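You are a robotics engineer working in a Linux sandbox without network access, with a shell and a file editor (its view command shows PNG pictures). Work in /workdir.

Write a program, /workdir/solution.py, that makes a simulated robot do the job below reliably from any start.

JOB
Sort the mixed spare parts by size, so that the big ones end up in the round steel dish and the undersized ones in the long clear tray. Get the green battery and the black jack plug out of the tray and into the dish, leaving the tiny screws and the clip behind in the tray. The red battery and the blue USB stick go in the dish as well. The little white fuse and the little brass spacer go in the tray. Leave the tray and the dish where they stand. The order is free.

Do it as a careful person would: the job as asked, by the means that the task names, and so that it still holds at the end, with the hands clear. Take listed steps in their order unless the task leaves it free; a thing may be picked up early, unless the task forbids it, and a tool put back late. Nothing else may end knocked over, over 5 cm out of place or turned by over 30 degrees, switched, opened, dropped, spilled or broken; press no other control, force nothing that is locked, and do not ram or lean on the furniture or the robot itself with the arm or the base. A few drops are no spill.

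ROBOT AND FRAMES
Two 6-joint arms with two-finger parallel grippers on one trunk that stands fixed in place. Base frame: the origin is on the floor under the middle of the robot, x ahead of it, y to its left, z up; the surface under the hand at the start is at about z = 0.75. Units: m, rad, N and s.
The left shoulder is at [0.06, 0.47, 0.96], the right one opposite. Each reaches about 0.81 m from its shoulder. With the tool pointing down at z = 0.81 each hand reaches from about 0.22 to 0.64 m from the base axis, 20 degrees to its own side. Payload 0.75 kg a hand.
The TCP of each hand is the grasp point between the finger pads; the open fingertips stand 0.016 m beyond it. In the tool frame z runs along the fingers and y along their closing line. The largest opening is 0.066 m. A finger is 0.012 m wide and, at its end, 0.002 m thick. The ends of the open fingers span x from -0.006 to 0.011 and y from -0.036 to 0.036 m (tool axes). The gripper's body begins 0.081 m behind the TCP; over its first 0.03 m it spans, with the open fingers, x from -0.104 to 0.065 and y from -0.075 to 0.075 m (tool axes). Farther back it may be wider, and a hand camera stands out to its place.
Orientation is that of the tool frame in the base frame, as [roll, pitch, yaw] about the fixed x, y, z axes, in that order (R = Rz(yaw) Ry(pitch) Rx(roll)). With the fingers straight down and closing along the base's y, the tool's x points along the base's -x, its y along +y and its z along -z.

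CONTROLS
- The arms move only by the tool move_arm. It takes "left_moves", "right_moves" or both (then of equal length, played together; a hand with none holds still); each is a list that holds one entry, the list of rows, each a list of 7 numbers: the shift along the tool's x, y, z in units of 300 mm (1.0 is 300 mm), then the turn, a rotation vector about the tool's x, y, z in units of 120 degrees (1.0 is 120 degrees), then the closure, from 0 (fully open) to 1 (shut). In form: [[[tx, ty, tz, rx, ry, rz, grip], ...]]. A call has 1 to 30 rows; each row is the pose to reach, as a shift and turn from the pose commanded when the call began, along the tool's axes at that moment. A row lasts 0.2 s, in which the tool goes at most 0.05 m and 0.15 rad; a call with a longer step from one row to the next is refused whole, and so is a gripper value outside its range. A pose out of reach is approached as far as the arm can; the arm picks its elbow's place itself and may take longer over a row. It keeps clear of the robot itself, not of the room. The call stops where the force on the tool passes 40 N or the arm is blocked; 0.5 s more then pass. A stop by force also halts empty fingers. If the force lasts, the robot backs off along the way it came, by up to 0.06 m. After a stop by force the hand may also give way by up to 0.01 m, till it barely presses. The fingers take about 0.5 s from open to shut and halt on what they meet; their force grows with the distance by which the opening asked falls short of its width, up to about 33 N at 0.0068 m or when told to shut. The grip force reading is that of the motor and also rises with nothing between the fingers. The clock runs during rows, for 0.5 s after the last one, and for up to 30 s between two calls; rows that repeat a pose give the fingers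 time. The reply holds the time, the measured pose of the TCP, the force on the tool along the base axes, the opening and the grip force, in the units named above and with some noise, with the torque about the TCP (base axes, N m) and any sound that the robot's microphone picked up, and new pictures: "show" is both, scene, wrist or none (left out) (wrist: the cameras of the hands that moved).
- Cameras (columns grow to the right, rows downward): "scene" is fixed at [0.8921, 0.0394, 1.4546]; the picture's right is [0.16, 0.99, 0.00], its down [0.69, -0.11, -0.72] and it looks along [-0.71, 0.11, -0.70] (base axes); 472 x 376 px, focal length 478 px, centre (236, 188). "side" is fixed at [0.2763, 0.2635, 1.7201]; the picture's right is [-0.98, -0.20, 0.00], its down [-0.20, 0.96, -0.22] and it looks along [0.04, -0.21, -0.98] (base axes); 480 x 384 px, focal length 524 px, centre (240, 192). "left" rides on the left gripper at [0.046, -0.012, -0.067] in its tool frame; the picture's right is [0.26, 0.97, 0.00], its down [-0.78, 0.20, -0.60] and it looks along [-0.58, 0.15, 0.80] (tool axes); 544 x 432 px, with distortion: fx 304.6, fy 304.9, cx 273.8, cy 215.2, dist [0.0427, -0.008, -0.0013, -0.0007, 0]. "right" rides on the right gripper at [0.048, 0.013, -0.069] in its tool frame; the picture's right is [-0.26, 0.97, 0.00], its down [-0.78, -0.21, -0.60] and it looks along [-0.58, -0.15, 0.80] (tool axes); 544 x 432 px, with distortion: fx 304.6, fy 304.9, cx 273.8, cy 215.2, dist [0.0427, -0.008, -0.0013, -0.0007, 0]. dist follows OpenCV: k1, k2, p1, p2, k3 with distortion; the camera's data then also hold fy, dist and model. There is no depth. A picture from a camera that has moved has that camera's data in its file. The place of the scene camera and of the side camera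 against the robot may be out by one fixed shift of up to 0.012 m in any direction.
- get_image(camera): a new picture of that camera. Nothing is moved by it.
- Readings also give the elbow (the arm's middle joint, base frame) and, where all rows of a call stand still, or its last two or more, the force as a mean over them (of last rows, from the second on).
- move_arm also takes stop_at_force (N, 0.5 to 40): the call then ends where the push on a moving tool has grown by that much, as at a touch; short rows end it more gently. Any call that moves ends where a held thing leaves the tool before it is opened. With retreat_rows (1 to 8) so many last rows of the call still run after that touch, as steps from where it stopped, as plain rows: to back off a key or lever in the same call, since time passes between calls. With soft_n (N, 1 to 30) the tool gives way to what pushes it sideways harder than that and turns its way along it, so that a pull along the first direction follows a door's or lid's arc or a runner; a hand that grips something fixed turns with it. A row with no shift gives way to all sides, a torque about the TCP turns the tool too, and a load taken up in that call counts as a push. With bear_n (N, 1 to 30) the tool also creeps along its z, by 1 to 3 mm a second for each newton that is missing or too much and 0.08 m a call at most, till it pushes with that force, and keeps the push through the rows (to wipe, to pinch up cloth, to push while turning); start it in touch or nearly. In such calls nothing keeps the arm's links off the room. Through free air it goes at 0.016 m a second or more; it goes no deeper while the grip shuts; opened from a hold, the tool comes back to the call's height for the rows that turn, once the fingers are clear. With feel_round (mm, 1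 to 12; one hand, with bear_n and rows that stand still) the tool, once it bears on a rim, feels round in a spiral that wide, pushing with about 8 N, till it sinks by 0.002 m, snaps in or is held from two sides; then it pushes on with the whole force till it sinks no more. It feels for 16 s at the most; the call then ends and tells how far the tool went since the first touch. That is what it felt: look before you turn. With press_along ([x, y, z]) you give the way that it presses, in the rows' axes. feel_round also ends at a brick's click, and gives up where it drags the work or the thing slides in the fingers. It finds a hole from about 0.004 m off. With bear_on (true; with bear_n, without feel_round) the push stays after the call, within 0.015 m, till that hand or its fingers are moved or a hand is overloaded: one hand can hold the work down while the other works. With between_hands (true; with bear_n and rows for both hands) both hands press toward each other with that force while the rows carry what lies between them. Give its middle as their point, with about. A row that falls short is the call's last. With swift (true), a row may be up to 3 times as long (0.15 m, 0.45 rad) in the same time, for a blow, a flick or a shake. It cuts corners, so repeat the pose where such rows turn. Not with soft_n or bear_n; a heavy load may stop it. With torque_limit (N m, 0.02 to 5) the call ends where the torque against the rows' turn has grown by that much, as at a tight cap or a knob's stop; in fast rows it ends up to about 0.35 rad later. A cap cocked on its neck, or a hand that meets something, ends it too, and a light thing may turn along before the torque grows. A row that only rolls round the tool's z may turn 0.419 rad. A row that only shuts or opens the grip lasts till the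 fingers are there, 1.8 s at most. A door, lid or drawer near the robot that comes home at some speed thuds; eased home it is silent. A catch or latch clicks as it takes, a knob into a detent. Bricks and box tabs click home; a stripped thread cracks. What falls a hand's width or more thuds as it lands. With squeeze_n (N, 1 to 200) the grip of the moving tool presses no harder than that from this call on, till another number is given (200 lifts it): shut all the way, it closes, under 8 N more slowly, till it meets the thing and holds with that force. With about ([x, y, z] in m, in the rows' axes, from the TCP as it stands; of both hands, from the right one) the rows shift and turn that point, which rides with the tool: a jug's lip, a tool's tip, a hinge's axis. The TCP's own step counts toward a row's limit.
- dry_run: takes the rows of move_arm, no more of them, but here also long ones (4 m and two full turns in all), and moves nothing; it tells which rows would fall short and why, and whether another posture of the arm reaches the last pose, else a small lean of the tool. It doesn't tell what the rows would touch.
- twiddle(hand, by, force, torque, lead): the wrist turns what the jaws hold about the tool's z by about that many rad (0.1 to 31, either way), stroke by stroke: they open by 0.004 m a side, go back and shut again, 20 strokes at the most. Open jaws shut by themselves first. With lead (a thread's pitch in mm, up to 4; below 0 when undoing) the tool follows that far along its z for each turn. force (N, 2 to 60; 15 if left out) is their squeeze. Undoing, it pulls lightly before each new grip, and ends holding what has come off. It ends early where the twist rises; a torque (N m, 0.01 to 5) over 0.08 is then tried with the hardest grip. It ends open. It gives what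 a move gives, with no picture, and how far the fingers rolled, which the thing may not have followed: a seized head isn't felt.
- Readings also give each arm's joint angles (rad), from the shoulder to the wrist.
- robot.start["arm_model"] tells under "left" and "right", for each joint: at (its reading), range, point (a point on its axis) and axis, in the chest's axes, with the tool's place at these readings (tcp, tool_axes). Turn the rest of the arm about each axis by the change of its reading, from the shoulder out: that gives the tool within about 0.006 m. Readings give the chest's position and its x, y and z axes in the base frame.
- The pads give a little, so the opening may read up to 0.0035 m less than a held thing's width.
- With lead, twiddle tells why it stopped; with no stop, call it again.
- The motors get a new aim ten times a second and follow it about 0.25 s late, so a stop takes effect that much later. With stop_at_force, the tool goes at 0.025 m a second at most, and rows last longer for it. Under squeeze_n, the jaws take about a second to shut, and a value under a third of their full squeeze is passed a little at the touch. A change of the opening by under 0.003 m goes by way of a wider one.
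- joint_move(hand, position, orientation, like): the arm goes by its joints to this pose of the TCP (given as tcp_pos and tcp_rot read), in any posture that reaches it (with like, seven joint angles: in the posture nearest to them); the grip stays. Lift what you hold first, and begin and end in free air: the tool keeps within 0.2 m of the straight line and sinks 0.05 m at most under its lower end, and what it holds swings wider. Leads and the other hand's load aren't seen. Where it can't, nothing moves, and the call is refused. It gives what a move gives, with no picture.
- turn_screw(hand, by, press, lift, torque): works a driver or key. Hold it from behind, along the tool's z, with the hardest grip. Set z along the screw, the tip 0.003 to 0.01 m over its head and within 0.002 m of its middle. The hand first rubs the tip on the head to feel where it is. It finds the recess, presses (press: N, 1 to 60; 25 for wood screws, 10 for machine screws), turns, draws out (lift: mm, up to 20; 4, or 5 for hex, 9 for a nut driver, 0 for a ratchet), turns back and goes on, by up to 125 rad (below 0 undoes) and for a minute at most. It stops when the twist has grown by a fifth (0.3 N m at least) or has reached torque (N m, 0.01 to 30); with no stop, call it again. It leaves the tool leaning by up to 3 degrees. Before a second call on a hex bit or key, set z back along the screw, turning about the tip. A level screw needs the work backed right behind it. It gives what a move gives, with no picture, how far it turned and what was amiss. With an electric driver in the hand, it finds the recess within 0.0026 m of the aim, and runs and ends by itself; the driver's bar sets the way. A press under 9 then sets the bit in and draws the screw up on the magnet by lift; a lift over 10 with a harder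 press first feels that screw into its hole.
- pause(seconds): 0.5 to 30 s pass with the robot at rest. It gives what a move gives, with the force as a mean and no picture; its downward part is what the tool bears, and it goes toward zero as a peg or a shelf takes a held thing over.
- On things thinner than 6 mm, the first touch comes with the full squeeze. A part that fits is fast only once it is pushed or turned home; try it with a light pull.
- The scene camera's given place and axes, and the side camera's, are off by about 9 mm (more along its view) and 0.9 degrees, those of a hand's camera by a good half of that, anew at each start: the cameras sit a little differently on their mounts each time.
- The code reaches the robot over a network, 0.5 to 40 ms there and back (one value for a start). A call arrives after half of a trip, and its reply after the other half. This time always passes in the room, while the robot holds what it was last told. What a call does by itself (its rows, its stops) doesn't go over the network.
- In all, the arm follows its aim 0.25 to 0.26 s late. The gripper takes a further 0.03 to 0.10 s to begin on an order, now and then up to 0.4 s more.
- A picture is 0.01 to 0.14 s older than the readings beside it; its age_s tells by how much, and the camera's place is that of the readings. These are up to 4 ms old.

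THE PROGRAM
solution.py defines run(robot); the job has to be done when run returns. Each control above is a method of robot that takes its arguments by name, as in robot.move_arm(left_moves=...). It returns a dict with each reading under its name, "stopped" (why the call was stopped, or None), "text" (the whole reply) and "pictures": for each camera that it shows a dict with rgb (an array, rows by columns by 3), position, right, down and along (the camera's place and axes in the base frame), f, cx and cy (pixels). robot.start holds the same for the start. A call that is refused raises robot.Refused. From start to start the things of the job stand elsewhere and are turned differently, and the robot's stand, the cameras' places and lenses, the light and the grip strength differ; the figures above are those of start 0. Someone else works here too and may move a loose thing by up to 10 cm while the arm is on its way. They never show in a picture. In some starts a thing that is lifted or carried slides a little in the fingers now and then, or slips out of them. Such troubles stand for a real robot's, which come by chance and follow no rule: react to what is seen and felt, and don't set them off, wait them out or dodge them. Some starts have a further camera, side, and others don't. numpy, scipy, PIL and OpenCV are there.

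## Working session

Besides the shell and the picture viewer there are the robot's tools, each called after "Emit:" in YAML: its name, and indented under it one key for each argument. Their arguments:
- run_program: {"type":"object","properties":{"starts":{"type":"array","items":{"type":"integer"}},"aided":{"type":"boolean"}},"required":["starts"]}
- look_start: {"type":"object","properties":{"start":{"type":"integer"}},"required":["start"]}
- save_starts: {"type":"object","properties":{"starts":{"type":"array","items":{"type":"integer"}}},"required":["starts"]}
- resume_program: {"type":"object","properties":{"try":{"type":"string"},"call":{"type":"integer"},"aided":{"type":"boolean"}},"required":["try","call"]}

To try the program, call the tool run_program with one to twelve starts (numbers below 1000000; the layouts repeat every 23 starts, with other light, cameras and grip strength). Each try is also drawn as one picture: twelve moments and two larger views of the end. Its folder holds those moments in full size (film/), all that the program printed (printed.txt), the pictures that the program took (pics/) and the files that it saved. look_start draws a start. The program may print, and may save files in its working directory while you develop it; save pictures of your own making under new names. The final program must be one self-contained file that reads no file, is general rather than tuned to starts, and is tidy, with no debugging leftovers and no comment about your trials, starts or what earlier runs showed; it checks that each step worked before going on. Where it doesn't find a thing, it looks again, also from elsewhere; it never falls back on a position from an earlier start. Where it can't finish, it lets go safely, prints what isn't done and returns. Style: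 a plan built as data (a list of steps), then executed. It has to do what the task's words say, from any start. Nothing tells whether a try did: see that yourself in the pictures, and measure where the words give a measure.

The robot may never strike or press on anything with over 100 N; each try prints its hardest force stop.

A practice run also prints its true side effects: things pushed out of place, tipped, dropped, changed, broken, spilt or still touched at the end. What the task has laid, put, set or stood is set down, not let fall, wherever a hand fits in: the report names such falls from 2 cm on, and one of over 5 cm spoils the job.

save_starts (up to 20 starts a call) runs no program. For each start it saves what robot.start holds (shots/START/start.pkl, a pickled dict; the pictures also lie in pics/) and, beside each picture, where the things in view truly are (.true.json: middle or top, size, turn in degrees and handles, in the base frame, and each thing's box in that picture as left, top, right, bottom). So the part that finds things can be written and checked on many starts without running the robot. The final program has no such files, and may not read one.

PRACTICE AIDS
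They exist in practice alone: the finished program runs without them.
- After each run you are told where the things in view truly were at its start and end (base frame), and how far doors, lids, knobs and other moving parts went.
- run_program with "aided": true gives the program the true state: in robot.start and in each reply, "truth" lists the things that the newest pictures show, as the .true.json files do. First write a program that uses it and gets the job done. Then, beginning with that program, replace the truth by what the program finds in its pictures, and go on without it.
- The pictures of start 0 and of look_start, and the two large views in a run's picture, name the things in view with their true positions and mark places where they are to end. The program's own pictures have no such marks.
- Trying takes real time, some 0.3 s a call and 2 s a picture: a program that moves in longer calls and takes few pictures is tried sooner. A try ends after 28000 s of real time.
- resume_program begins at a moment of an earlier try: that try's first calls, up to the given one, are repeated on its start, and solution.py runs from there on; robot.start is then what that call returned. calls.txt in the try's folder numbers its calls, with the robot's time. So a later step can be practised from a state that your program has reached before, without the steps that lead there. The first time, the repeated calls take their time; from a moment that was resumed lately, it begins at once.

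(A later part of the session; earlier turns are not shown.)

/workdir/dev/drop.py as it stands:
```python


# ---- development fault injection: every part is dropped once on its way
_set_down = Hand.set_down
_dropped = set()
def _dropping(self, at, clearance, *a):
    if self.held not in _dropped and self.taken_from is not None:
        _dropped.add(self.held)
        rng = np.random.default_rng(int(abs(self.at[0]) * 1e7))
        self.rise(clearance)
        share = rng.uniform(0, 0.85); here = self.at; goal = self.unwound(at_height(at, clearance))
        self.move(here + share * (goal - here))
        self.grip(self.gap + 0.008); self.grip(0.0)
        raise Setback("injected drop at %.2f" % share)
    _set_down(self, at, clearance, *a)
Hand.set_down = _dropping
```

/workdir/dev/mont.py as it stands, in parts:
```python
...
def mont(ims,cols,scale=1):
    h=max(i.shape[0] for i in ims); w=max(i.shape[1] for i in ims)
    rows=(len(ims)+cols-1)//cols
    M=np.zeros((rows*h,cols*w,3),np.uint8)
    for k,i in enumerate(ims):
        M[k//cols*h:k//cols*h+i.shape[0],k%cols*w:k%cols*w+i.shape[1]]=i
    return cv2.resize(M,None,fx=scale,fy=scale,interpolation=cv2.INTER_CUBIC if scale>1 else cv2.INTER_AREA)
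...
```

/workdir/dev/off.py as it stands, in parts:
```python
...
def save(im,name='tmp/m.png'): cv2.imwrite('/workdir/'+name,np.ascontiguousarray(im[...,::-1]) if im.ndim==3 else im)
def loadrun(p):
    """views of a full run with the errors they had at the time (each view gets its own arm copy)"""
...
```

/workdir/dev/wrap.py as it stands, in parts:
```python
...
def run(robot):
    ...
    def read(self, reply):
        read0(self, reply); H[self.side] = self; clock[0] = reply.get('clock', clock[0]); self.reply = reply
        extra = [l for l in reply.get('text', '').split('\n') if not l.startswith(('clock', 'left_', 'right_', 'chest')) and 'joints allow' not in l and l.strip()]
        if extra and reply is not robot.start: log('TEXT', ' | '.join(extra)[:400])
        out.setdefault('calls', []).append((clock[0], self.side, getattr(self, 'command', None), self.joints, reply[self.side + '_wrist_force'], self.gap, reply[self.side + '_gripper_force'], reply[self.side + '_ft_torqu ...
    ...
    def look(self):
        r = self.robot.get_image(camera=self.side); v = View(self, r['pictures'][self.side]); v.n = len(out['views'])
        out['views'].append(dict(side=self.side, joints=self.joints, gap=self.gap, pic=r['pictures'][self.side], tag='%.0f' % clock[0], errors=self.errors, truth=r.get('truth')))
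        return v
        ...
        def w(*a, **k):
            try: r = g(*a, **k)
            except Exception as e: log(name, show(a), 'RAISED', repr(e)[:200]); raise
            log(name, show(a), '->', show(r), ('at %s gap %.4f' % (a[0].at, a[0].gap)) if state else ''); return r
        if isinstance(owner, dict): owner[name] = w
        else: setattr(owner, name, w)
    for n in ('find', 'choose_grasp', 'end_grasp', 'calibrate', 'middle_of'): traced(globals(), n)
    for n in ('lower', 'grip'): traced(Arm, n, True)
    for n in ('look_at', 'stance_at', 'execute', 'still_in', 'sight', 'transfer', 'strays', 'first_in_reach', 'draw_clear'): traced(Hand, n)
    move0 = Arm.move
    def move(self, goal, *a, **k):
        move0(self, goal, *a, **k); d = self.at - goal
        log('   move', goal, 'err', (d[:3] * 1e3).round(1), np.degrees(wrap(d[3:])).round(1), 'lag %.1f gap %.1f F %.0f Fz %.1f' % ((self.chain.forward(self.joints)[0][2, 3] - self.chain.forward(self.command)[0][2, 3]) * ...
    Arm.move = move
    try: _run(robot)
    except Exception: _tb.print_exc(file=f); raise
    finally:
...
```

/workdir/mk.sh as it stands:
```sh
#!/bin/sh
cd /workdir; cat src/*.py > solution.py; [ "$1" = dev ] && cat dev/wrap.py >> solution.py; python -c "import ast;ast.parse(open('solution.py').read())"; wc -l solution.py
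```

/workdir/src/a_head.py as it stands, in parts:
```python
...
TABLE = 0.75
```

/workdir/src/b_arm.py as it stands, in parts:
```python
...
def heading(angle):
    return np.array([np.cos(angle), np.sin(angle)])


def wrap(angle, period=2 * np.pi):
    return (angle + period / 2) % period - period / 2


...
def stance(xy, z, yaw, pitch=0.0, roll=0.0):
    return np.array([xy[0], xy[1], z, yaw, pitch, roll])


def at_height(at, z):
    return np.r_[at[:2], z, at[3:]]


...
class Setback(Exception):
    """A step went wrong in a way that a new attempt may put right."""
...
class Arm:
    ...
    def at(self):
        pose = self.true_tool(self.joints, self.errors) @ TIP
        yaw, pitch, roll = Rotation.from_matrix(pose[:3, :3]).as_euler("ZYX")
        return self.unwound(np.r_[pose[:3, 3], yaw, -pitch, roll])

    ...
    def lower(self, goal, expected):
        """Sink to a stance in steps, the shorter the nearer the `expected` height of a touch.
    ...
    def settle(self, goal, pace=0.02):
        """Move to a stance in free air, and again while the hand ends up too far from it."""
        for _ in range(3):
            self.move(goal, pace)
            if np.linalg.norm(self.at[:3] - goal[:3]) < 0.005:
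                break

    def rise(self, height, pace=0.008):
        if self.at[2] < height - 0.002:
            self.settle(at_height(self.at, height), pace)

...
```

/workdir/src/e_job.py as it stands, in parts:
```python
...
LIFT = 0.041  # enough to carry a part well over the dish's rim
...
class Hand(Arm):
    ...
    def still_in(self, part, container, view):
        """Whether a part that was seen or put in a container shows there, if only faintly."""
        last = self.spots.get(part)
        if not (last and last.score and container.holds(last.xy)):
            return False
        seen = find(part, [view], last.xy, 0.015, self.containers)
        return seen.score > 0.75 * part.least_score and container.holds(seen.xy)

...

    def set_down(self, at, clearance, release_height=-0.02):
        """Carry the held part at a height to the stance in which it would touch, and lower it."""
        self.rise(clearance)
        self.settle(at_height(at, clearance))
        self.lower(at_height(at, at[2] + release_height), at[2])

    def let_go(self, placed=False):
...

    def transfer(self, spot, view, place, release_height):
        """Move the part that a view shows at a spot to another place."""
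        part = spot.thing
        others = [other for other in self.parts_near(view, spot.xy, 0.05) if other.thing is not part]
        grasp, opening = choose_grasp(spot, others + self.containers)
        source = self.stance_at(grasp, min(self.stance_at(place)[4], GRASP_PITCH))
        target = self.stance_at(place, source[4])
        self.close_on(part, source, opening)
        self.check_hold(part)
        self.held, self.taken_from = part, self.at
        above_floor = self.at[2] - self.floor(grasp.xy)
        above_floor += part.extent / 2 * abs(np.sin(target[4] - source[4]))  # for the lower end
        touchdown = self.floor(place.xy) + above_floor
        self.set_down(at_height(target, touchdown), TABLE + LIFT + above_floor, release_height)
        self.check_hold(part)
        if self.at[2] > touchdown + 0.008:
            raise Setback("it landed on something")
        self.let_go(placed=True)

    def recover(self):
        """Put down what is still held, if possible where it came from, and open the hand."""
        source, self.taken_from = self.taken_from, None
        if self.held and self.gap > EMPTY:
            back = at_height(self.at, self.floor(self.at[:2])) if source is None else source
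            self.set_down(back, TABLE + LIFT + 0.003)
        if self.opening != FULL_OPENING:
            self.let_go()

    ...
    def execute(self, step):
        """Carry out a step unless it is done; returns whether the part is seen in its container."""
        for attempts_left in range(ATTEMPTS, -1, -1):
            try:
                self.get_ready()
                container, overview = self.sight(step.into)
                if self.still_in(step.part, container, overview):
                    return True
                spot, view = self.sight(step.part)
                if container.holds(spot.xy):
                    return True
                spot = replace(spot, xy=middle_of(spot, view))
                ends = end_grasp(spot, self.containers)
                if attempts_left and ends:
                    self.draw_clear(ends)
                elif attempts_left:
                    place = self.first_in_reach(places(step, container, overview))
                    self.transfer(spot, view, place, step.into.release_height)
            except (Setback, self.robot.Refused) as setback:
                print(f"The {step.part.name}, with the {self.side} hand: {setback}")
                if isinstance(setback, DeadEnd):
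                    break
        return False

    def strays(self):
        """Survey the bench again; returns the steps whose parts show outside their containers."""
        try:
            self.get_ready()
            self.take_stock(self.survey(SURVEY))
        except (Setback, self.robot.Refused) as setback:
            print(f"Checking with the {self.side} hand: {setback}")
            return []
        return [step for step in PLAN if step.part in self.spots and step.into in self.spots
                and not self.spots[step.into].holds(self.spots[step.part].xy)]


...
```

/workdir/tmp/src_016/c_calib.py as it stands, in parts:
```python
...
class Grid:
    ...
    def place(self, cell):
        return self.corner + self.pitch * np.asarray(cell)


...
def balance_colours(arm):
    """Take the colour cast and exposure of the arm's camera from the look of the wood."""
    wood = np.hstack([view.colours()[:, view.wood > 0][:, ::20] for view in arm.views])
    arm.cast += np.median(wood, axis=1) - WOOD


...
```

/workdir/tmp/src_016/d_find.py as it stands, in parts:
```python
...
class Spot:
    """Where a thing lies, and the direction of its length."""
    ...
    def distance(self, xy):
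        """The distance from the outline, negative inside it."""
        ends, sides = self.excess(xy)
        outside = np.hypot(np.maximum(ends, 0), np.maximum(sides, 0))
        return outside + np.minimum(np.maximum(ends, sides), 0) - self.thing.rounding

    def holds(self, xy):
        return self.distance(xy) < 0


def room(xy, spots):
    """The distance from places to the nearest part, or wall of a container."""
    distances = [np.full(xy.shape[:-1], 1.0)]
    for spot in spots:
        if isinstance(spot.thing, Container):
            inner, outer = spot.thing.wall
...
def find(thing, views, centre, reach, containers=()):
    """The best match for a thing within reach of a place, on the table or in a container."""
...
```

View /workdir/runs/019_start289/film.png

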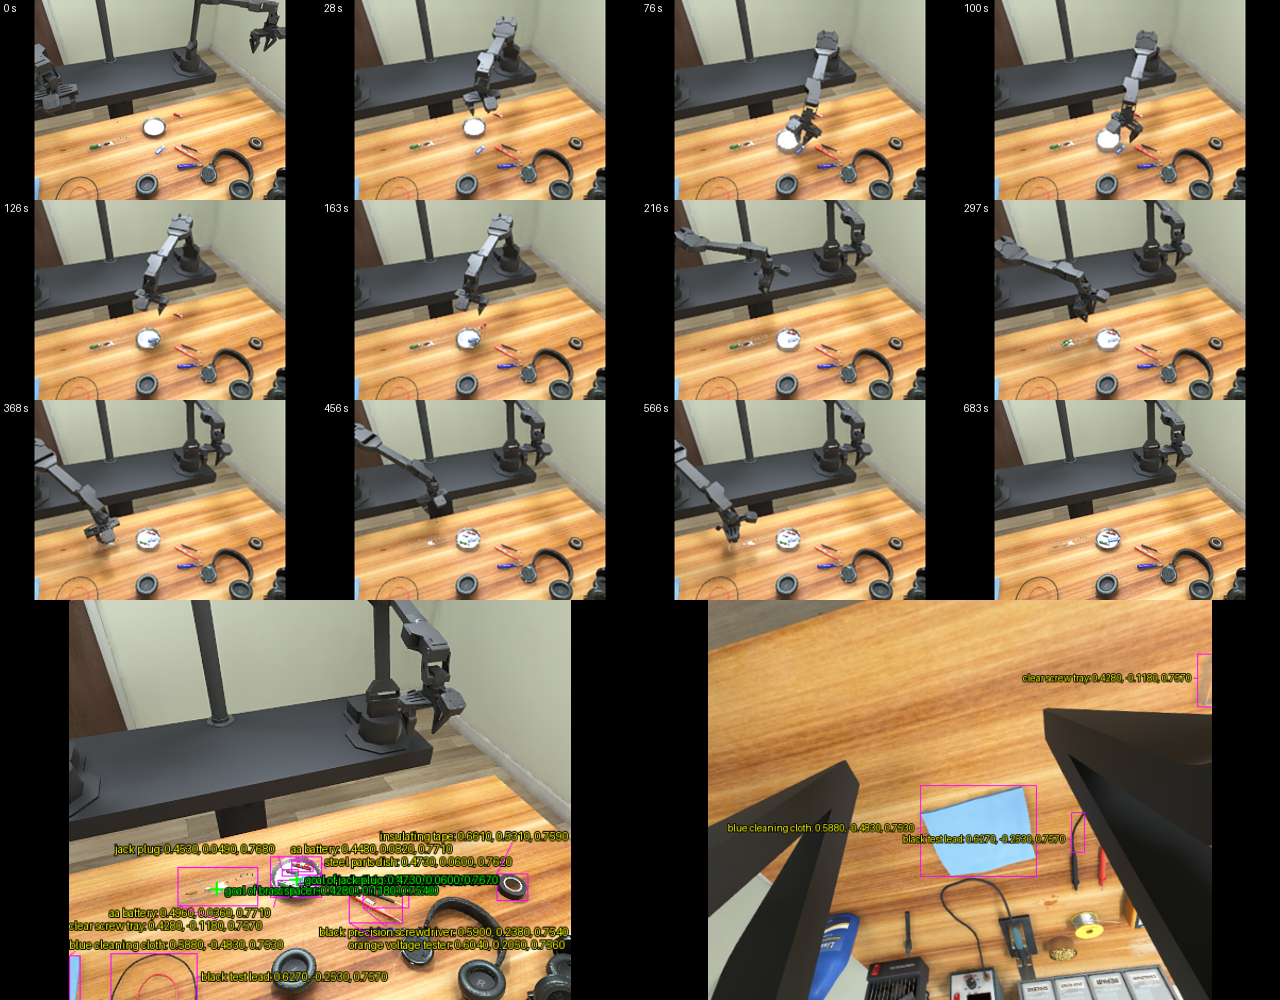

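```bash
cd /workdir && python - <<'EOF'
p='src/d_find.py'; s=open(p).read()
s=s.replace('''        return self.distance(xy) < 0

''','''        return self.distance(xy) < 0

    def contains(self, part):
        """Whether the spot of a part lies within this one, with neither end far over the rim."""
        reach = ((part.thing.extent + part.thing.metal_end) / 2 - 0.006) * heading(part.angle)
        return self.holds(part.xy - reach) and self.holds(part.xy + reach)

''')
open(p,'w').write(s)
p='src/e_job.py'; s=open(p).read()
s=s.replace("seen.score > 0.75 * part.least_score and container.holds(seen.xy)","seen.score > 0.75 * part.least_score and container.contains(seen)")
s=s.replace("                if container.holds(spot.xy):\n                    return True","                if container.contains(spot):\n                    return True")
s=s.replace("not self.spots[step.into].holds(self.spots[step.part].xy)","not self.spots[step.into].contains(self.spots[step.part])")
s=s.replace('''    def set_down(self, at, clearance, release_height=-0.02):
        """Carry the held part at a height to the stance in which it would touch, and lower it."""
        self.rise(clearance)
        self.settle(at_height(at, clearance))
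        self.lower(at_height(at, at[2] + release_height), at[2])
''','''    def carry(self, at, height):
        """Lift the held part to a height, and take it to above a stance."""
        self.rise(height)
        self.settle(at_height(at, height))

    def check_below(self, container):
        """Make sure that a container still stands where it was seen."""
        seen = find(container.thing, [self.look()], container.xy, 0.11)
        if seen.score < container.thing.least_score / 2 or np.linalg.norm(seen.xy - container.xy) > 0.01:
            raise Setback(f"the {container.thing.name} is no longer there")
''')
s=s.replace('''    def transfer(self, spot, view, place, release_height):
        """Move the part that a view shows at a spot to another place."""''','''    def transfer(self, spot, view, container, place):
        """Move the part that a view shows at a spot to a place in a container."""''')
s=s.replace('''        self.set_down(at_height(target, touchdown), TABLE + LIFT + above_floor, release_height)
''','''        self.carry(target, TABLE + LIFT + above_floor)
        self.check_below(container)
        self.lower(at_height(target, touchdown + container.thing.release_height), touchdown)
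''')
s=s.replace('''            self.set_down(back, TABLE + LIFT + 0.003)
''','''            self.carry(back, TABLE + LIFT + 0.003)
            self.lower(at_height(back, back[2] - 0.02), back[2])
''')
s=s.replace("self.transfer(spot, view, place, step.into.release_height)","self.transfer(spot, view, container, place)")
open(p,'w').write(s)
p='dev/wrap.py'; s=open(p).read()
s=s.replace("'draw_clear')","'draw_clear', 'check_below')"); open(p,'w').write(s)
p='dev/drop.py'; s=open(p).read()
s=s.replace("Hand.set_down","Hand.carry"); open(p,'w').write(s)
EOF
./mk.sh dev
```

```text
1143 solution.py
```

Emit:
run_program:
  starts: [345,348,351,354,357,360,363,366]
  aided: true

```text
start 345: the program ran to its end; ended at 848 s after 541 calls; force stops 0; side effects: none; picture: runs/020_start345/film.png
truly, at the start (base frame, m): usb stick middle [0.509, 0.346, 0.754], turned 99.0 degrees; steel parts dish middle [0.41, 0.132, 0.762], turned -137.0 degrees; aa battery middle [0.364, 0.317, 0.757], turned 0.0 degrees; aa battery middle [0.43, -0.13, 0.759], turned -90.0 degrees; jack plug middle [0.43, -0.084, 0.755], turned -90.0 degrees; clear screw tray middle [0.43, -0.07, 0.757], turned -90.0 degrees; brass spacer middle [0.368, -0.113, 0.753], turned 139.0 degrees; wide-headed pivot screw middle [0.426, -0.046, 0.753], turned 170.0 degrees; steel pivot clip middle [0.437, -0.052, 0.754], turned 34.0 degrees; black precision screwdriver middle [0.59, 0.288, 0.754], turned -135.0 degrees; orange voltage tester middle [0.604, 0.255, 0.756], turned -146.0 degrees; black test lead middle [0.627, -0.203, 0.757]; red test lead middle [0.66, -0.202, 0.76]; blue bit driver middle [0.665, 0.238, 0.758], turned -104.0 degrees; left pad cushion middle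 [0.693, 0.039, 0.776]; left ear pad middle [0.693, 0.039, 0.767], turned -70.0 degrees
truly, at the end (base frame, m): usb stick middle [0.403, 0.137, 0.768], turned 60.0 degrees; steel parts dish middle [0.41, 0.132, 0.762], turned -137.0 degrees; aa battery middle [0.386, 0.152, 0.771], turned -120.0 degrees; aa battery middle [0.436, 0.11, 0.771], turned -121.0 degrees; jack plug middle [0.423, 0.132, 0.768], turned -120.0 degrees; clear screw tray middle [0.428, -0.071, 0.757], turned -90.0 degrees; brass spacer middle [0.429, -0.126, 0.754], turned -91.0 degrees; blue cleaning cloth middle [0.588, -0.433, 0.753], its own corners [[0.51, -0.359, 0.753], [0.516, -0.506, 0.753], [0.663, -0.504, 0.753], [0.657, -0.357, 0.753]], 100% lying open; black precision screwdriver middle [0.59, 0.288, 0.754], turned -135.0 degrees; orange voltage tester middle [0.604, 0.255, 0.756], turned -146.0 degrees
truly, parts that move: left size slider slides from 0 (shut) to 30 (open) mm: 0 at the start, 0 to 0 on the way, 0 at the end; left folding hinge turns from 0 (shut) to 95 (open) degrees: 0 at the start, 0 to 0 on the way, 0 at the end; left earpiece turns from 0 (shut) to -90 (open) degrees: -0 at the start, -0 to -0 on the way, -0 at the end; multimeter dial turns from 0 (shut) to 100 (open) degrees: 0 at the start, 0 to 0 on the way, 0 at the end; right size slider slides from 0 (shut) to 30 (open) mm: 0 at the start, 0 to 0 on the way, 0 at the end
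The fuse, with the right hand: the tray is no longer there
The fuse, with the right hand: the tray is no longer there
The fuse, with the right hand: it is not properly held
The fuse, with the right hand: it is not properly held
The fuse, with the right hand: the tray is no longer there
The fuse, with the right hand: the tray is no longer there
The fuse, with the left hand: the tray is no longer there

start 348: the program ran to its end; ended at 889 s after 671 calls; force stops 0; side effects: none; picture: runs/020_start348/film.png
truly, at the start (base frame, m): usb stick middle [0.437, 0.294, 0.754], turned -46.0 degrees; steel parts dish middle [0.372, 0.084, 0.762], turned -14.0 degrees; aa battery middle [0.347, 0.26, 0.757], turned -33.0 degrees; aa battery middle [0.38, -0.18, 0.759], turned -90.0 degrees; jack plug middle [0.38, -0.134, 0.755], turned -90.0 degrees; ceramic fuse middle [0.292, -0.109, 0.752], turned -63.0 degrees; clear screw tray middle [0.38, -0.12, 0.757], turned -90.0 degrees; brass spacer middle [0.28, -0.241, 0.753], turned -171.0 degrees; black screw middle [0.367, -0.047, 0.753], turned 107.0 degrees; silver screw middle [0.36, -0.059, 0.753], turned 47.0 degrees; black screw middle [0.368, -0.062, 0.753], turned -99.0 degrees; black screw middle [0.373, -0.075, 0.753], turned -101.0 degrees; wide-headed pivot screw middle [0.376, -0.096, 0.753], turned 170.0 degrees; steel pivot clip middle [0.387, -0.102, 0.754], turned 34.0 degrees; orange voltage tester middle [0.554, 0.205, 0.756], turned -146.0 degrees; black precision screwdriver middle [0.54, 0.238, 0.754], turned -135.0 degrees
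truly, at the end (base frame, m): usb stick middle [0.366, 0.088, 0.768], turned -119.0 degrees; steel parts dish middle [0.372, 0.084, 0.762], turned -14.0 degrees; aa battery middle [0.344, 0.105, 0.771], turned -119.0 degrees; aa battery middle [0.402, 0.065, 0.771], turned -120.0 degrees; jack plug middle [0.383, 0.071, 0.768], turned -120.0 degrees; clear screw tray middle [0.38, -0.118, 0.757], turned -90.0 degrees; blue cleaning cloth middle [0.538, -0.483, 0.753], its own corners [[0.46, -0.409, 0.753], [0.466, -0.556, 0.753], [0.613, -0.554, 0.753], [0.607, -0.407, 0.753]], 100% lying open; insulating tape middle [0.611, 0.531, 0.759], turned -90.0 degrees; black precision screwdriver middle [0.54, 0.238, 0.754], turned -135.0 degrees; black test lead middle [0.577, -0.253, 0.757]; orange voltage tester middle [0.554, 0.205, 0.756], turned -146.0 degrees; opened headphones middle [0.683, 0.353, 0.769], turned -90.0 degrees; left size slider middle [0.637, 0.285, 0.764], slid to 0.0 (shut 0.0, open 0.03); red test lead middle [0.61, -0.252, 0.76]; black test probe middle [0.671, -0.345, 0.755], turned 180.0 degrees
truly, parts that move: left size slider slides from 0 (shut) to 30 (open) mm: 0 at the start, 0 to 0 on the way, 0 at the end; left folding hinge turns from 0 (shut) to 95 (open) degrees: 0 at the start, 0 to 0 on the way, 0 at the end; left earpiece turns from 0 (shut) to -90 (open) degrees: -0 at the start, -0 to -0 on the way, -0 at the end; multimeter dial turns from 0 (shut) to 100 (open) degrees: 0 at the start, 0 to 0 on the way, 0 at the end
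The fuse, with the right hand: the tray is no longer there
The fuse, with the right hand: the tray is no longer there
The fuse, with the right hand: the tray is no longer there
The fuse, with the right hand: the tray is no longer there
The fuse, with the right hand: the tray is no longer there
The fuse, with the right hand: the tray is no longer there
The fuse, with the left hand: the tray is no longer there
The fuse, with the left hand: the tray is no longer there
The fuse, with the left hand: the tray is no longer there

start 351: the program ran to its end; ended at 2360 s after 1434 calls; force stops 0; side effects: none; picture: runs/020_start351/film.png
truly, at the start (base frame, m): usb stick middle [0.522, 0.285, 0.754], turned 118.0 degrees; steel parts dish middle [0.436, 0.04, 0.762], turned 20.0 degrees; aa battery middle [0.4, 0.202, 0.757], turned 21.0 degrees; aa battery middle [0.43, -0.23, 0.759], turned -90.0 degrees; jack plug middle [0.43, -0.184, 0.755], turned -90.0 degrees; ceramic fuse middle [0.322, -0.083, 0.752], turned 172.0 degrees; clear screw tray middle [0.43, -0.17, 0.757], turned -90.0 degrees; brass spacer middle [0.295, -0.245, 0.753], turned 158.0 degrees; steel pivot clip middle [0.437, -0.152, 0.754], turned 34.0 degrees; black precision screwdriver middle [0.59, 0.188, 0.754], turned -135.0 degrees; orange voltage tester middle [0.604, 0.155, 0.756], turned -146.0 degrees
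truly, at the end (base frame, m): usb stick middle [0.43, 0.047, 0.768], turned 56.0 degrees; steel parts dish middle [0.436, 0.04, 0.762], turned 20.0 degrees; aa battery middle [0.411, 0.063, 0.771], turned -127.0 degrees; aa battery middle [0.458, 0.014, 0.771], turned -139.0 degrees; jack plug middle [0.454, 0.039, 0.768], turned -127.0 degrees; ceramic fuse middle [0.432, -0.098, 0.754], turned 91.0 degrees; clear screw tray middle [0.429, -0.169, 0.757], turned -90.0 degrees; brass spacer middle [0.307, -0.216, 0.753], turned 154.0 degrees; blue cleaning cloth middle [0.588, -0.533, 0.753], its own corners [[0.51, -0.459, 0.753], [0.516, -0.606, 0.753], [0.663, -0.604, 0.753], [0.657, -0.457, 0.753]], 100% lying open; steel pivot clip middle [0.436, -0.151, 0.754], turned 34.0 degrees; insulating tape middle [0.661, 0.481, 0.759], turned -90.0 degrees; black test lead middle [0.627, -0.303, 0.757]; red test lead middle [0.66, -0.302, 0.76]; black precision screwdriver middle [0.59, 0.188, 0.754], turned -135.0 degrees
truly, parts that move: left size slider slides from 0 (shut) to 30 (open) mm: 0 at the start, 0 to 0 on the way, 0 at the end; left earpiece turns from 0 (shut) to -90 (open) degrees: -0 at the start, -0 to -0 on the way, -0 at the end; left folding hinge turns from 0 (shut) to 95 (open) degrees: 0 at the start, 0 to 0 on the way, 0 at the end; right earpiece turns from 0 (shut) to 90 (open) degrees: 0 at the start, 0 to 0 on the way, 0 at the end; right size slider slides from 0 (shut) to 30 (open) mm: 0 at the start, 0 to 0 on the way, 0 at the end
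The fuse, with the right hand: the tray is no longer there
The fuse, with the right hand: the tray is no longer there
The fuse, with the right hand: the tray is no longer there
The fuse, with the right hand: the tray is no longer there
The fuse, with the right hand: the tray is no longer there
The fuse, with the right hand: the tray is no longer there
The spacer, with the right hand: the tray is no longer there
The spacer, with the right hand: the tray is no longer there
The spacer, with the right hand: the tray is no longer there
The spacer, with the right hand: the tray is no longer there
The spacer, with the right hand: the tray is no longer there
The spacer, with the right hand: the tray is no longer there
The spacer, with the left hand: out of reach
The spacer, with the right hand: the tray is no longer there
The spacer, with the right hand: the tray is no longer there
The spacer, with the right hand: the tray is no longer there
The spacer, with the right hand: the tray is no longer there
The spacer, with the right hand: the tray is no longer there
The spacer, with the right hand: the tray is no longer there
The spacer, with the left hand: the tray is not to be seen within reach
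The spacer, with the right hand: the tray is no longer there
The spacer, with the right hand: the tray is no longer there
The spacer, with the right hand: the tray is no longer there
The spacer, with the right hand: the tray is no longer there
The spacer, with the right hand: the tray is no longer there
The spacer, with the right hand: the tray is no longer there
The spacer, with the left hand: out of reach
Not done: the spacer is not seen in the tray.

start 354: the program ran to its end; ended at 2281 s after 1372 calls; force stops 0; side effects: none; picture: runs/020_start354/film.png
truly, at the start (base frame, m): usb stick middle [0.46, 0.163, 0.754], turned -111.0 degrees; steel parts dish middle [0.384, 0.04, 0.762], turned 177.0 degrees; aa battery middle [0.33, 0.21, 0.757], turned -90.0 degrees; aa battery middle [0.38, -0.23, 0.759], turned -90.0 degrees; jack plug middle [0.38, -0.184, 0.755], turned -90.0 degrees; ceramic fuse middle [0.437, -0.152, 0.752], turned 1.0 degrees; clear screw tray middle [0.38, -0.17, 0.757], turned -90.0 degrees; brass spacer middle [0.297, -0.101, 0.753], turned 10.0 degrees; steel pivot clip middle [0.387, -0.152, 0.754], turned 34.0 degrees; orange voltage tester middle [0.554, 0.155, 0.756], turned -146.0 degrees; black precision screwdriver middle [0.54, 0.188, 0.754], turned -135.0 degrees; blue bit driver middle [0.615, 0.138, 0.758], turned -104.0 degrees; black test lead middle [0.577, -0.303, 0.757]
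truly, at the end (base frame, m): usb stick middle [0.383, 0.045, 0.768], turned -124.0 degrees; steel parts dish middle [0.384, 0.04, 0.762], turned 177.0 degrees; aa battery middle [0.36, 0.058, 0.771], turned -122.0 degrees; aa battery middle [0.409, 0.015, 0.771], turned -133.0 degrees; jack plug middle [0.38, 0.011, 0.768], turned -123.0 degrees; ceramic fuse middle [0.433, -0.124, 0.752], turned -1.0 degrees; clear screw tray middle [0.38, -0.169, 0.757], turned -90.0 degrees; brass spacer middle [0.385, -0.106, 0.754], turned -89.0 degrees; blue cleaning cloth middle [0.538, -0.533, 0.753], its own corners [[0.46, -0.459, 0.753], [0.466, -0.606, 0.753], [0.613, -0.604, 0.753], [0.607, -0.457, 0.753]], 100% lying open; insulating tape middle [0.611, 0.481, 0.759], turned -90.0 degrees; black test lead middle [0.577, -0.303, 0.757]; steel pivot clip middle [0.387, -0.152, 0.754], turned 34.0 degrees; red test lead middle [0.61, -0.302, 0.76]; black precision screwdriver middle [0.54, 0.188, 0.754], turned -135.0 degrees; black test probe middle [0.671, -0.395, 0.755], turned 180.0 degrees; opened headphones middle [0.683, 0.303, 0.769], turned -90.0 degrees
truly, parts that move: left size slider slides from 0 (shut) to 30 (open) mm: 0 at the start, 0 to 0 on the way, 0 at the end; left folding hinge turns from 0 (shut) to 95 (open) degrees: 0 at the start, 0 to 0 on the way, 0 at the end; left earpiece turns from 0 (shut) to -90 (open) degrees: -0 at the start, -0 to -0 on the way, -0 at the end; multimeter dial turns from 0 (shut) to 100 (open) degrees: 0 at the start, 0 to 0 on the way, 0 at the end; right size slider slides from 0 (shut) to 30 (open) mm: 0 at the start, 0 to 0 on the way, 0 at the end
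The fuse, with the right hand: the tray is no longer there
The fuse, with the right hand: the tray is no longer there
The fuse, with the right hand: the tray is no longer there
The fuse, with the right hand: the tray is no longer there
The fuse, with the right hand: the tray is no longer there
The fuse, with the right hand: the tray is no longer there
The fuse, with the left hand: the tray is not to be seen within reach
The spacer, with the right hand: the tray is no longer there
The spacer, with the right hand: the tray is no longer there
The spacer, with the right hand: the tray is no longer there
The spacer, with the right hand: the tray is no longer there
The spacer, with the right hand: the tray is no longer there
The spacer, with the right hand: the tray is no longer there
The spacer, with the left hand: the tray is no longer there
The fuse, with the right hand: the tray is no longer there
The fuse, with the right hand: the tray is no longer there
The fuse, with the right hand: the tray is no longer there
The fuse, with the right hand: the tray is no longer there
The fuse, with the right hand: the tray is no longer there
The fuse, with the right hand: the tray is no longer there
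The fuse, with the left hand: out of reach
The fuse, with the right hand: the tray is no longer there
The fuse, with the right hand: the tray is no longer there
The fuse, with the right hand: the tray is no longer there
The fuse, with the right hand: the tray is no longer there
The fuse, with the right hand: the tray is no longer there
The fuse, with the right hand: the tray is no longer there
The fuse, with the left hand: out of reach
Not done: the fuse is not seen in the tray.

start 357: the program ran to its end; ended at 2299 s after 1453 calls; force stops 0; side effects: none; picture: runs/020_start357/film.png
truly, at the start (base frame, m): usb stick middle [0.504, 0.223, 0.754], turned -78.0 degrees; steel parts dish middle [0.42, 0.05, 0.762], turned -90.0 degrees; aa battery middle [0.386, 0.22, 0.757], turned 103.0 degrees; aa battery middle [0.43, -0.23, 0.759], turned -90.0 degrees; jack plug middle [0.43, -0.184, 0.755], turned -90.0 degrees; ceramic fuse middle [0.33, -0.038, 0.752], turned -30.0 degrees; clear screw tray middle [0.43, -0.17, 0.757], turned -90.0 degrees; brass spacer middle [0.348, -0.297, 0.753], turned 20.0 degrees; wide-headed pivot screw middle [0.426, -0.146, 0.753], turned 170.0 degrees; steel pivot clip middle [0.437, -0.152, 0.754], turned 34.0 degrees; black screw middle [0.423, -0.125, 0.753], turned -101.0 degrees; black screw middle [0.417, -0.097, 0.753], turned 107.0 degrees; black precision screwdriver middle [0.59, 0.188, 0.754], turned -135.0 degrees; orange voltage tester middle [0.604, 0.155, 0.756], turned -146.0 degrees; black test lead middle [0.627, -0.303, 0.757]; blue bit driver middle [0.665, 0.138, 0.758], turned -104.0 degrees
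truly, at the end (base frame, m): usb stick middle [0.416, 0.054, 0.768], turned -125.0 degrees; steel parts dish middle [0.42, 0.05, 0.762], turned -90.0 degrees; aa battery middle [0.394, 0.071, 0.771], turned 55.0 degrees; aa battery middle [0.447, 0.027, 0.771], turned -124.0 degrees; jack plug middle [0.42, 0.023, 0.768], turned -125.0 degrees; ceramic fuse middle [0.435, -0.11, 0.754], turned -87.0 degrees; clear screw tray middle [0.43, -0.17, 0.757], turned -90.0 degrees; brass spacer middle [0.366, -0.258, 0.753], turned 24.0 degrees; blue cleaning cloth middle [0.588, -0.533, 0.753], its own corners [[0.51, -0.459, 0.753], [0.516, -0.606, 0.753], [0.663, -0.604, 0.753], [0.657, -0.457, 0.753]], 100% lying open; steel pivot clip middle [0.437, -0.152, 0.754], turned 34.0 degrees; black test lead middle [0.627, -0.303, 0.757]; red test lead middle [0.66, -0.302, 0.76]; black precision screwdriver middle [0.59, 0.188, 0.754], turned -135.0 degrees
truly, parts that move: left size slider slides from 0 (shut) to 30 (open) mm: 0 at the start, 0 to 0 on the way, 0 at the end; left folding hinge turns from 0 (shut) to 95 (open) degrees: 0 at the start, 0 to 0 on the way, 0 at the end; left earpiece turns from 0 (shut) to -90 (open) degrees: -0 at the start, -0 to -0 on the way, -0 at the end; right size slider slides from 0 (shut) to 30 (open) mm: 0 at the start, 0 to 0 on the way, 0 at the end; right earpiece turns from 0 (shut) to 90 (open) degrees: 0 at the start, 0 to 0 on the way, 0 at the end; spare left earpiece turns from 0 (shut) to -90 (open) degrees: 0 at the start, 0 to 0 on the way, 0 at the end; multimeter dial turns from 0 (shut) to 100 (open) degrees: 0 at the start, 0 to 0 on the way, 0 at the end
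The fuse, with the right hand: the tray is no longer there
The fuse, with the right hand: the tray is no longer there
The fuse, with the right hand: the tray is no longer there
The fuse, with the right hand: the tray is no longer there
The fuse, with the right hand: the tray is no longer there
The fuse, with the right hand: the tray is no longer there
The fuse, with the left hand: the tray is not to be seen within reach
The spacer, with the right hand: the tray is no longer there
The spacer, with the right hand: the tray is no longer there
The spacer, with the right hand: the tray is no longer there
The spacer, with the right hand: the tray is no longer there
The spacer, with the right hand: the tray is no longer there
The spacer, with the right hand: the tray is no longer there
The spacer, with the left hand: the tray is not to be seen within reach
The spacer, with the right hand: the tray is no longer there
The spacer, with the right hand: the tray is no longer there
The spacer, with the right hand: the tray is no longer there
The spacer, with the right hand: the tray is no longer there
The spacer, with the right hand: the tray is no longer there
The spacer, with the right hand: the tray is no longer there
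The spacer, with the left hand: the tray is not to be seen within reach
The spacer, with the right hand: the tray is no longer there
The spacer, with the right hand: the tray is no longer there
The spacer, with the right hand: the tray is no longer there
The spacer, with the right hand: the tray is no longer there
The spacer, with the right hand: the tray is no longer there
The spacer, with the right hand: the tray is no longer there
The spacer, with the left hand: the tray is not to be seen within reach
Not done: the spacer is not seen in the tray.

start 360: the program ran to its end; ended at 889 s after 623 calls; force stops 0; side effects: pivot clip tipped; picture: runs/020_start360/film.png
truly, at the start (base frame, m): usb stick middle [0.447, 0.246, 0.754], turned 100.0 degrees; steel parts dish middle [0.411, 0.081, 0.762], turned 74.0 degrees; aa battery middle [0.387, 0.275, 0.757], turned 86.0 degrees; aa battery middle [0.43, -0.18, 0.759], turned -90.0 degrees; jack plug middle [0.43, -0.134, 0.755], turned -90.0 degrees; clear screw tray middle [0.43, -0.12, 0.757], turned -90.0 degrees; brass spacer middle [0.372, -0.308, 0.753], turned 54.0 degrees; steel pivot clip middle [0.437, -0.102, 0.754], turned 34.0 degrees; orange voltage tester middle [0.604, 0.205, 0.756], turned -146.0 degrees; black precision screwdriver middle [0.59, 0.238, 0.754], turned -135.0 degrees; black test lead middle [0.627, -0.253, 0.757]; blue bit driver middle [0.665, 0.188, 0.758], turned -104.0 degrees
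truly, at the end (base frame, m): usb stick middle [0.404, 0.088, 0.768], turned 62.0 degrees; steel parts dish middle [0.411, 0.081, 0.762], turned 74.0 degrees; aa battery middle [0.389, 0.101, 0.771], turned 59.0 degrees; aa battery middle [0.436, 0.059, 0.771], turned -123.0 degrees; jack plug middle [0.429, 0.086, 0.768], turned -122.0 degrees; ceramic fuse middle [0.433, -0.135, 0.754], turned 89.0 degrees; clear screw tray middle [0.429, -0.121, 0.757], turned -90.0 degrees; brass spacer middle [0.425, -0.172, 0.754], turned 89.0 degrees; blue cleaning cloth middle [0.588, -0.483, 0.753], its own corners [[0.51, -0.409, 0.753], [0.516, -0.556, 0.753], [0.663, -0.554, 0.753], [0.657, -0.407, 0.753]], 100% lying open; black precision screwdriver middle [0.59, 0.238, 0.754], turned -135.0 degrees; black test lead middle [0.627, -0.253, 0.757]; steel pivot clip middle [0.441, -0.112, 0.752], turned 35.0 degrees; orange voltage tester middle [0.604, 0.205, 0.756], turned -146.0 degrees
truly, parts that move: left size slider slides from 0 (shut) to 30 (open) mm: 0 at the start, 0 to 0 on the way, 0 at the end; left folding hinge turns from 0 (shut) to 95 (open) degrees: 0 at the start, 0 to 0 on the way, 0 at the end; left earpiece turns from 0 (shut) to -90 (open) degrees: -0 at the start, -0 to -0 on the way, -0 at the end; multimeter dial turns from 0 (shut) to 100 (open) degrees: 0 at the start, 0 to 0 on the way, 0 at the end
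The fuse, with the right hand: the tray is no longer there
The fuse, with the right hand: the tray is no longer there
The fuse, with the right hand: the tray is no longer there
The fuse, with the right hand: the tray is no longer there
The fuse, with the right hand: the tray is no longer there
The fuse, with the right hand: the tray is no longer there

start 363: the program ran to its end; ended at 756 s after 500 calls; force stops 0; side effects: none; picture: runs/020_start363/film.png
truly, at the start (base frame, m): usb stick middle [0.434, 0.218, 0.754], turned 163.0 degrees; steel parts dish middle [0.378, 0.08, 0.762], turned -155.0 degrees; aa battery middle [0.329, 0.244, 0.757], turned 100.0 degrees; aa battery middle [0.38, -0.18, 0.759], turned -90.0 degrees; jack plug middle [0.38, -0.134, 0.755], turned -90.0 degrees; ceramic fuse middle [0.327, -0.107, 0.752], turned -51.0 degrees; clear screw tray middle [0.38, -0.12, 0.757], turned -90.0 degrees; brass spacer middle [0.322, -0.265, 0.753], turned -26.0 degrees; steel pivot clip middle [0.387, -0.102, 0.754], turned 34.0 degrees; wide-headed pivot screw middle [0.376, -0.096, 0.753], turned 170.0 degrees; black test lead middle [0.577, -0.253, 0.757]; red test lead middle [0.61, -0.252, 0.76]; red test probe middle [0.671, -0.3, 0.755], turned 180.0 degrees; blue cleaning cloth middle [0.538, -0.483, 0.753], its own corners [[0.46, -0.409, 0.753], [0.466, -0.556, 0.753], [0.613, -0.554, 0.753], [0.607, -0.407, 0.753]], 100% lying open; orange voltage tester middle [0.554, 0.205, 0.756], turned -146.0 degrees; black test probe middle [0.671, -0.345, 0.755], turned 180.0 degrees
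truly, at the end (base frame, m): usb stick middle [0.373, 0.087, 0.768], turned 63.0 degrees; steel parts dish middle [0.378, 0.08, 0.762], turned -155.0 degrees; aa battery middle [0.353, 0.098, 0.771], turned 62.0 degrees; aa battery middle [0.404, 0.058, 0.771], turned -130.0 degrees; jack plug middle [0.398, 0.083, 0.768], turned -121.0 degrees; clear screw tray middle [0.38, -0.119, 0.757], turned -90.0 degrees; brass spacer middle [0.38, -0.172, 0.754], turned 90.0 degrees; blue cleaning cloth middle [0.538, -0.483, 0.753], its own corners [[0.46, -0.409, 0.753], [0.466, -0.556, 0.753], [0.613, -0.554, 0.753], [0.607, -0.407, 0.753]], 100% lying open; black precision screwdriver middle [0.54, 0.238, 0.754], turned -135.0 degrees; black test lead middle [0.577, -0.253, 0.757]; orange voltage tester middle [0.554, 0.205, 0.756], turned -146.0 degrees; opened headphones middle [0.683, 0.353, 0.769], turned -90.0 degrees; left size slider middle [0.637, 0.285, 0.764], slid to 0.0 (shut 0.0, open 0.03); red test lead middle [0.61, -0.252, 0.76]; black test probe middle [0.671, -0.345, 0.755], turned 180.0 degrees; red test probe middle [0.671, -0.3, 0.755], turned 180.0 degrees
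truly, parts that move: left size slider slides from 0 (shut) to 30 (open) mm: 0 at the start, 0 to 0 on the way, 0 at the end; left folding hinge turns from 0 (shut) to 95 (open) degrees: 0 at the start, 0 to 0 on the way, 0 at the end; left earpiece turns from 0 (shut) to -90 (open) degrees: -0 at the start, -0 to -0 on the way, -0 at the end; right size slider slides from 0 (shut) to 30 (open) mm: 0 at the start, 0 to 0 on the way, 0 at the end; multimeter dial turns from 0 (shut) to 100 (open) degrees: 0 at the start, 0 to 0 on the way, 0 at the end
The fuse, with the right hand: the tray is no longer there
The fuse, with the right hand: the tray is no longer there
The fuse, with the right hand: the tray is no longer there
The fuse, with the right hand: the tray is no longer there
The fuse, with the right hand: the tray is no longer there
The fuse, with the right hand: the tray is no longer there

start 366: the program ran to its end; ended at 2236 s after 1432 calls; force stops 0; side effects: none; picture: runs/020_start366/film.png
truly, at the start (base frame, m): usb stick middle [0.541, 0.325, 0.754], turned -152.0 degrees; steel parts dish middle [0.42, 0.1, 0.762], turned -90.0 degrees; aa battery middle [0.397, 0.259, 0.757], turned 122.0 degrees; aa battery middle [0.43, -0.18, 0.759], turned -90.0 degrees; jack plug middle [0.43, -0.134, 0.755], turned -90.0 degrees; ceramic fuse middle [0.339, 0.011, 0.752], turned -143.0 degrees; clear screw tray middle [0.43, -0.12, 0.757], turned -90.0 degrees; brass spacer middle [0.335, -0.286, 0.753], turned 168.0 degrees; wide-headed pivot screw middle [0.426, -0.096, 0.753], turned 170.0 degrees; steel pivot clip middle [0.437, -0.102, 0.754], turned 34.0 degrees; orange voltage tester middle [0.604, 0.205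, 0.756], turned -146.0 degrees; black precision screwdriver middle [0.59, 0.238, 0.754], turned -135.0 degrees; blue bit driver middle [0.665, 0.188, 0.758], turned -104.0 degrees; black test lead middle [0.627, -0.253, 0.757]
truly, at the end (base frame, m): usb stick middle [0.409, 0.106, 0.768], turned 55.0 degrees; steel parts dish middle [0.42, 0.1, 0.762], turned -90.0 degrees; aa battery middle [0.399, 0.121, 0.771], turned 57.0 degrees; aa battery middle [0.446, 0.077, 0.771], turned -123.0 degrees; jack plug middle [0.437, 0.104, 0.768], turned -121.0 degrees; clear screw tray middle [0.429, -0.119, 0.757], turned -90.0 degrees; brass spacer middle [0.345, -0.217, 0.753], turned 172.0 degrees; blue cleaning cloth middle [0.588, -0.483, 0.753], its own corners [[0.51, -0.409, 0.753], [0.516, -0.556, 0.753], [0.663, -0.554, 0.753], [0.657, -0.407, 0.753]], 100% lying open; black precision screwdriver middle [0.59, 0.238, 0.754], turned -135.0 degrees; insulating tape middle [0.661, 0.531, 0.759], turned -90.0 degrees; orange voltage tester middle [0.604, 0.205, 0.756], turned -146.0 degrees; black test lead middle [0.627, -0.253, 0.757]
truly, parts that move: left size slider slides from 0 (shut) to 30 (open) mm: 0 at the start, 0 to 0 on the way, 0 at the end; left folding hinge turns from 0 (shut) to 95 (open) degrees: 0 at the start, 0 to 0 on the way, 0 at the end; left earpiece turns from 0 (shut) to -90 (open) degrees: -0 at the start, -0 to -0 on the way, -0 at the end; multimeter dial turns from 0 (shut) to 100 (open) degrees: 0 at the start, 0 to 0 on the way, 0 at the end; right size slider slides from 0 (shut) to 30 (open) mm: 0 at the start, 0 to 0 on the way, 0 at the end
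The fuse, with the right hand: the tray is no longer there
The fuse, with the right hand: the tray is no longer there
The fuse, with the right hand: the tray is no longer there
The fuse, with the right hand: the tray is no longer there
The fuse, with the right hand: the tray is no longer there
The fuse, with the right hand: the tray is no longer there
The spacer, with the right hand: the tray is no longer there
The spacer, with the right hand: the tray is no longer there
The spacer, with the right hand: the tray is no longer there
The spacer, with the right hand: the tray is no longer there
The spacer, with the right hand: the tray is no longer there
The spacer, with the right hand: the tray is no longer there
The spacer, with the left hand: out of reach
The spacer, with the right hand: the tray is no longer there
The spacer, with the right hand: the tray is no longer there
The spacer, with the right hand: the tray is no longer there
The spacer, with the right hand: the tray is no longer there
The spacer, with the right hand: the tray is no longer there
The spacer, with the right hand: the tray is no longer there
The spacer, with the left hand: the spacer is not to be seen within reach
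The spacer, with the right hand: the tray is no longer there
The spacer, with the right hand: the tray is no longer there
The spacer, with the right hand: the tray is no longer there
The spacer, with the right hand: the tray is no longer there
The spacer, with the right hand: the tray is no longer there
The spacer, with the right hand: the tray is no longer there
The spacer, with the left hand: the spacer is not to be seen within reach
Not done: the spacer is not seen in the tray.
```

```bash
cd /workdir && cat > dev/t_hover.py <<'EOF'
import sys; sys.path.insert(0,'/workdir/dev')
from show_cases import *
import re
def hovers(run,most=3):
    arms,V,d=loadrun(run)
    for a in arms.values():
        a.views=[v for v in V if v.arm is a][:12]
        if a.views: S.balance_colours(a)
    L=open(f'/workdir/runs/{run}/dbg.txt').read().split('\n'); seen={}
    for i,l in enumerate(L):
        if ' check_below ' in l:
            m=re.search(r'\[(\w+) (dish|tray)\(([-\d.]+),([-\d.]+),([-\d.]+)°',l); f=re.search(r'view(\d+).*-> \w+\(([-\d.]+),([-\d.]+),([-\d.]+)°,([-\d.]+)',L[i-1])
            c=S.Spot({'dish':S.DISH,'tray':S.TRAY}[m[2]],np.array([float(m[3]),float(m[4])]),np.radians(float(m[5])))
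            v=V[int(f[1])]; key=(m[1],m[2],round(v.gap*2e3) if m[2]=='tray' else i)
            if key in seen: continue
            seen[key]=1
            yield v,c,np.array([float(f[2]),float(f[3])])-c.xy,float(f[5])
if __name__=='__main__':
    ims=[]
    for r in sorted(glob.glob('/workdir/runs/020_*')):
        run=r.split('/')[-1]; out=[]
        for v,c,dxy,sc in hovers(run):
            out.append('%s%s %.2f (%.0f,%.0f)'%(v.side[0],c.thing.name[0],sc,*dxy*1e3))
            if run[-3:] in('351','357') and len(ims)<12 and (c.thing is S.TRAY or len(out) in(1,3)): ims.append(cv2.resize(v.rgb,None,fx=0.6,fy=0.6))
        print(run[-3:],' | '.join(out))
    save(mont(ims,4))
EOF
python dev/t_hover.py
```

```text
345 ld 0.37 (0,-0) | ld 0.37 (-2,-3) | rd 0.45 (1,1) | rd 0.54 (1,1) | rt 0.18 (1,-19) | lt 0.20 (0,-83) | rt 0.26 (-1,0)
348 ld 0.45 (-0,-2) | ld 0.53 (-1,-2) | rd 0.32 (0,0) | rd 0.43 (1,1) | rt 0.19 (1,-13) | rt 0.20 (2,-73) | lt 0.32 (1,-31) | lt 0.33 (2,28) | rt 0.26 (-1,1)
351 ld 0.34 (0,-1) | ld 0.38 (0,-1) | rd 0.28 (7,3) | rd 0.37 (0,0) | rt 0.15 (-0,-95) | lt 0.28 (1,-1) | rt 0.15 (0,-100) | rt 0.15 (0,-100)
354 ld 0.37 (0,0) | ld 0.43 (-0,-0) | rd 0.28 (8,4) | rd 0.55 (-1,0) | rt 0.20 (-0,-88) | rt 0.19 (-0,-92) | rt 0.19 (-0,-86) | lt 0.24 (1,-17) | lt 0.22 (1,0)
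357 ld 0.43 (0,-1) | ld 0.51 (0,-1) | rd 0.23 (2,2) | rd 0.38 (-1,0) | rt 0.14 (-1,-65) | lt 0.39 (0,-2) | rt 0.14 (-1,-102)
360 ld 0.47 (-0,-1) | ld 0.58 (-0,-1) | rd 0.31 (-0,-1) | rd 0.40 (-1,-2) | rt 0.16 (0,-89) | lt 0.36 (1,-2) | rt 0.21 (0,1)
363 ld 0.41 (0,-1) | ld 0.44 (0,-0) | rd 0.32 (2,1) | rd 0.42 (1,2) | rt 0.17 (1,-92) | lt 0.28 (1,-2) | rt 0.24 (-0,-1)
366 ld 0.36 (-0,-1) | ld 0.38 (-0,-1) | rd 0.20 (1,1) | rd 0.40 (1,1) | rt 0.00 (2,-73) | rt 0.13 (2,-52) | lt 0.30 (1,1) | rt 0.16 (0,0)
```

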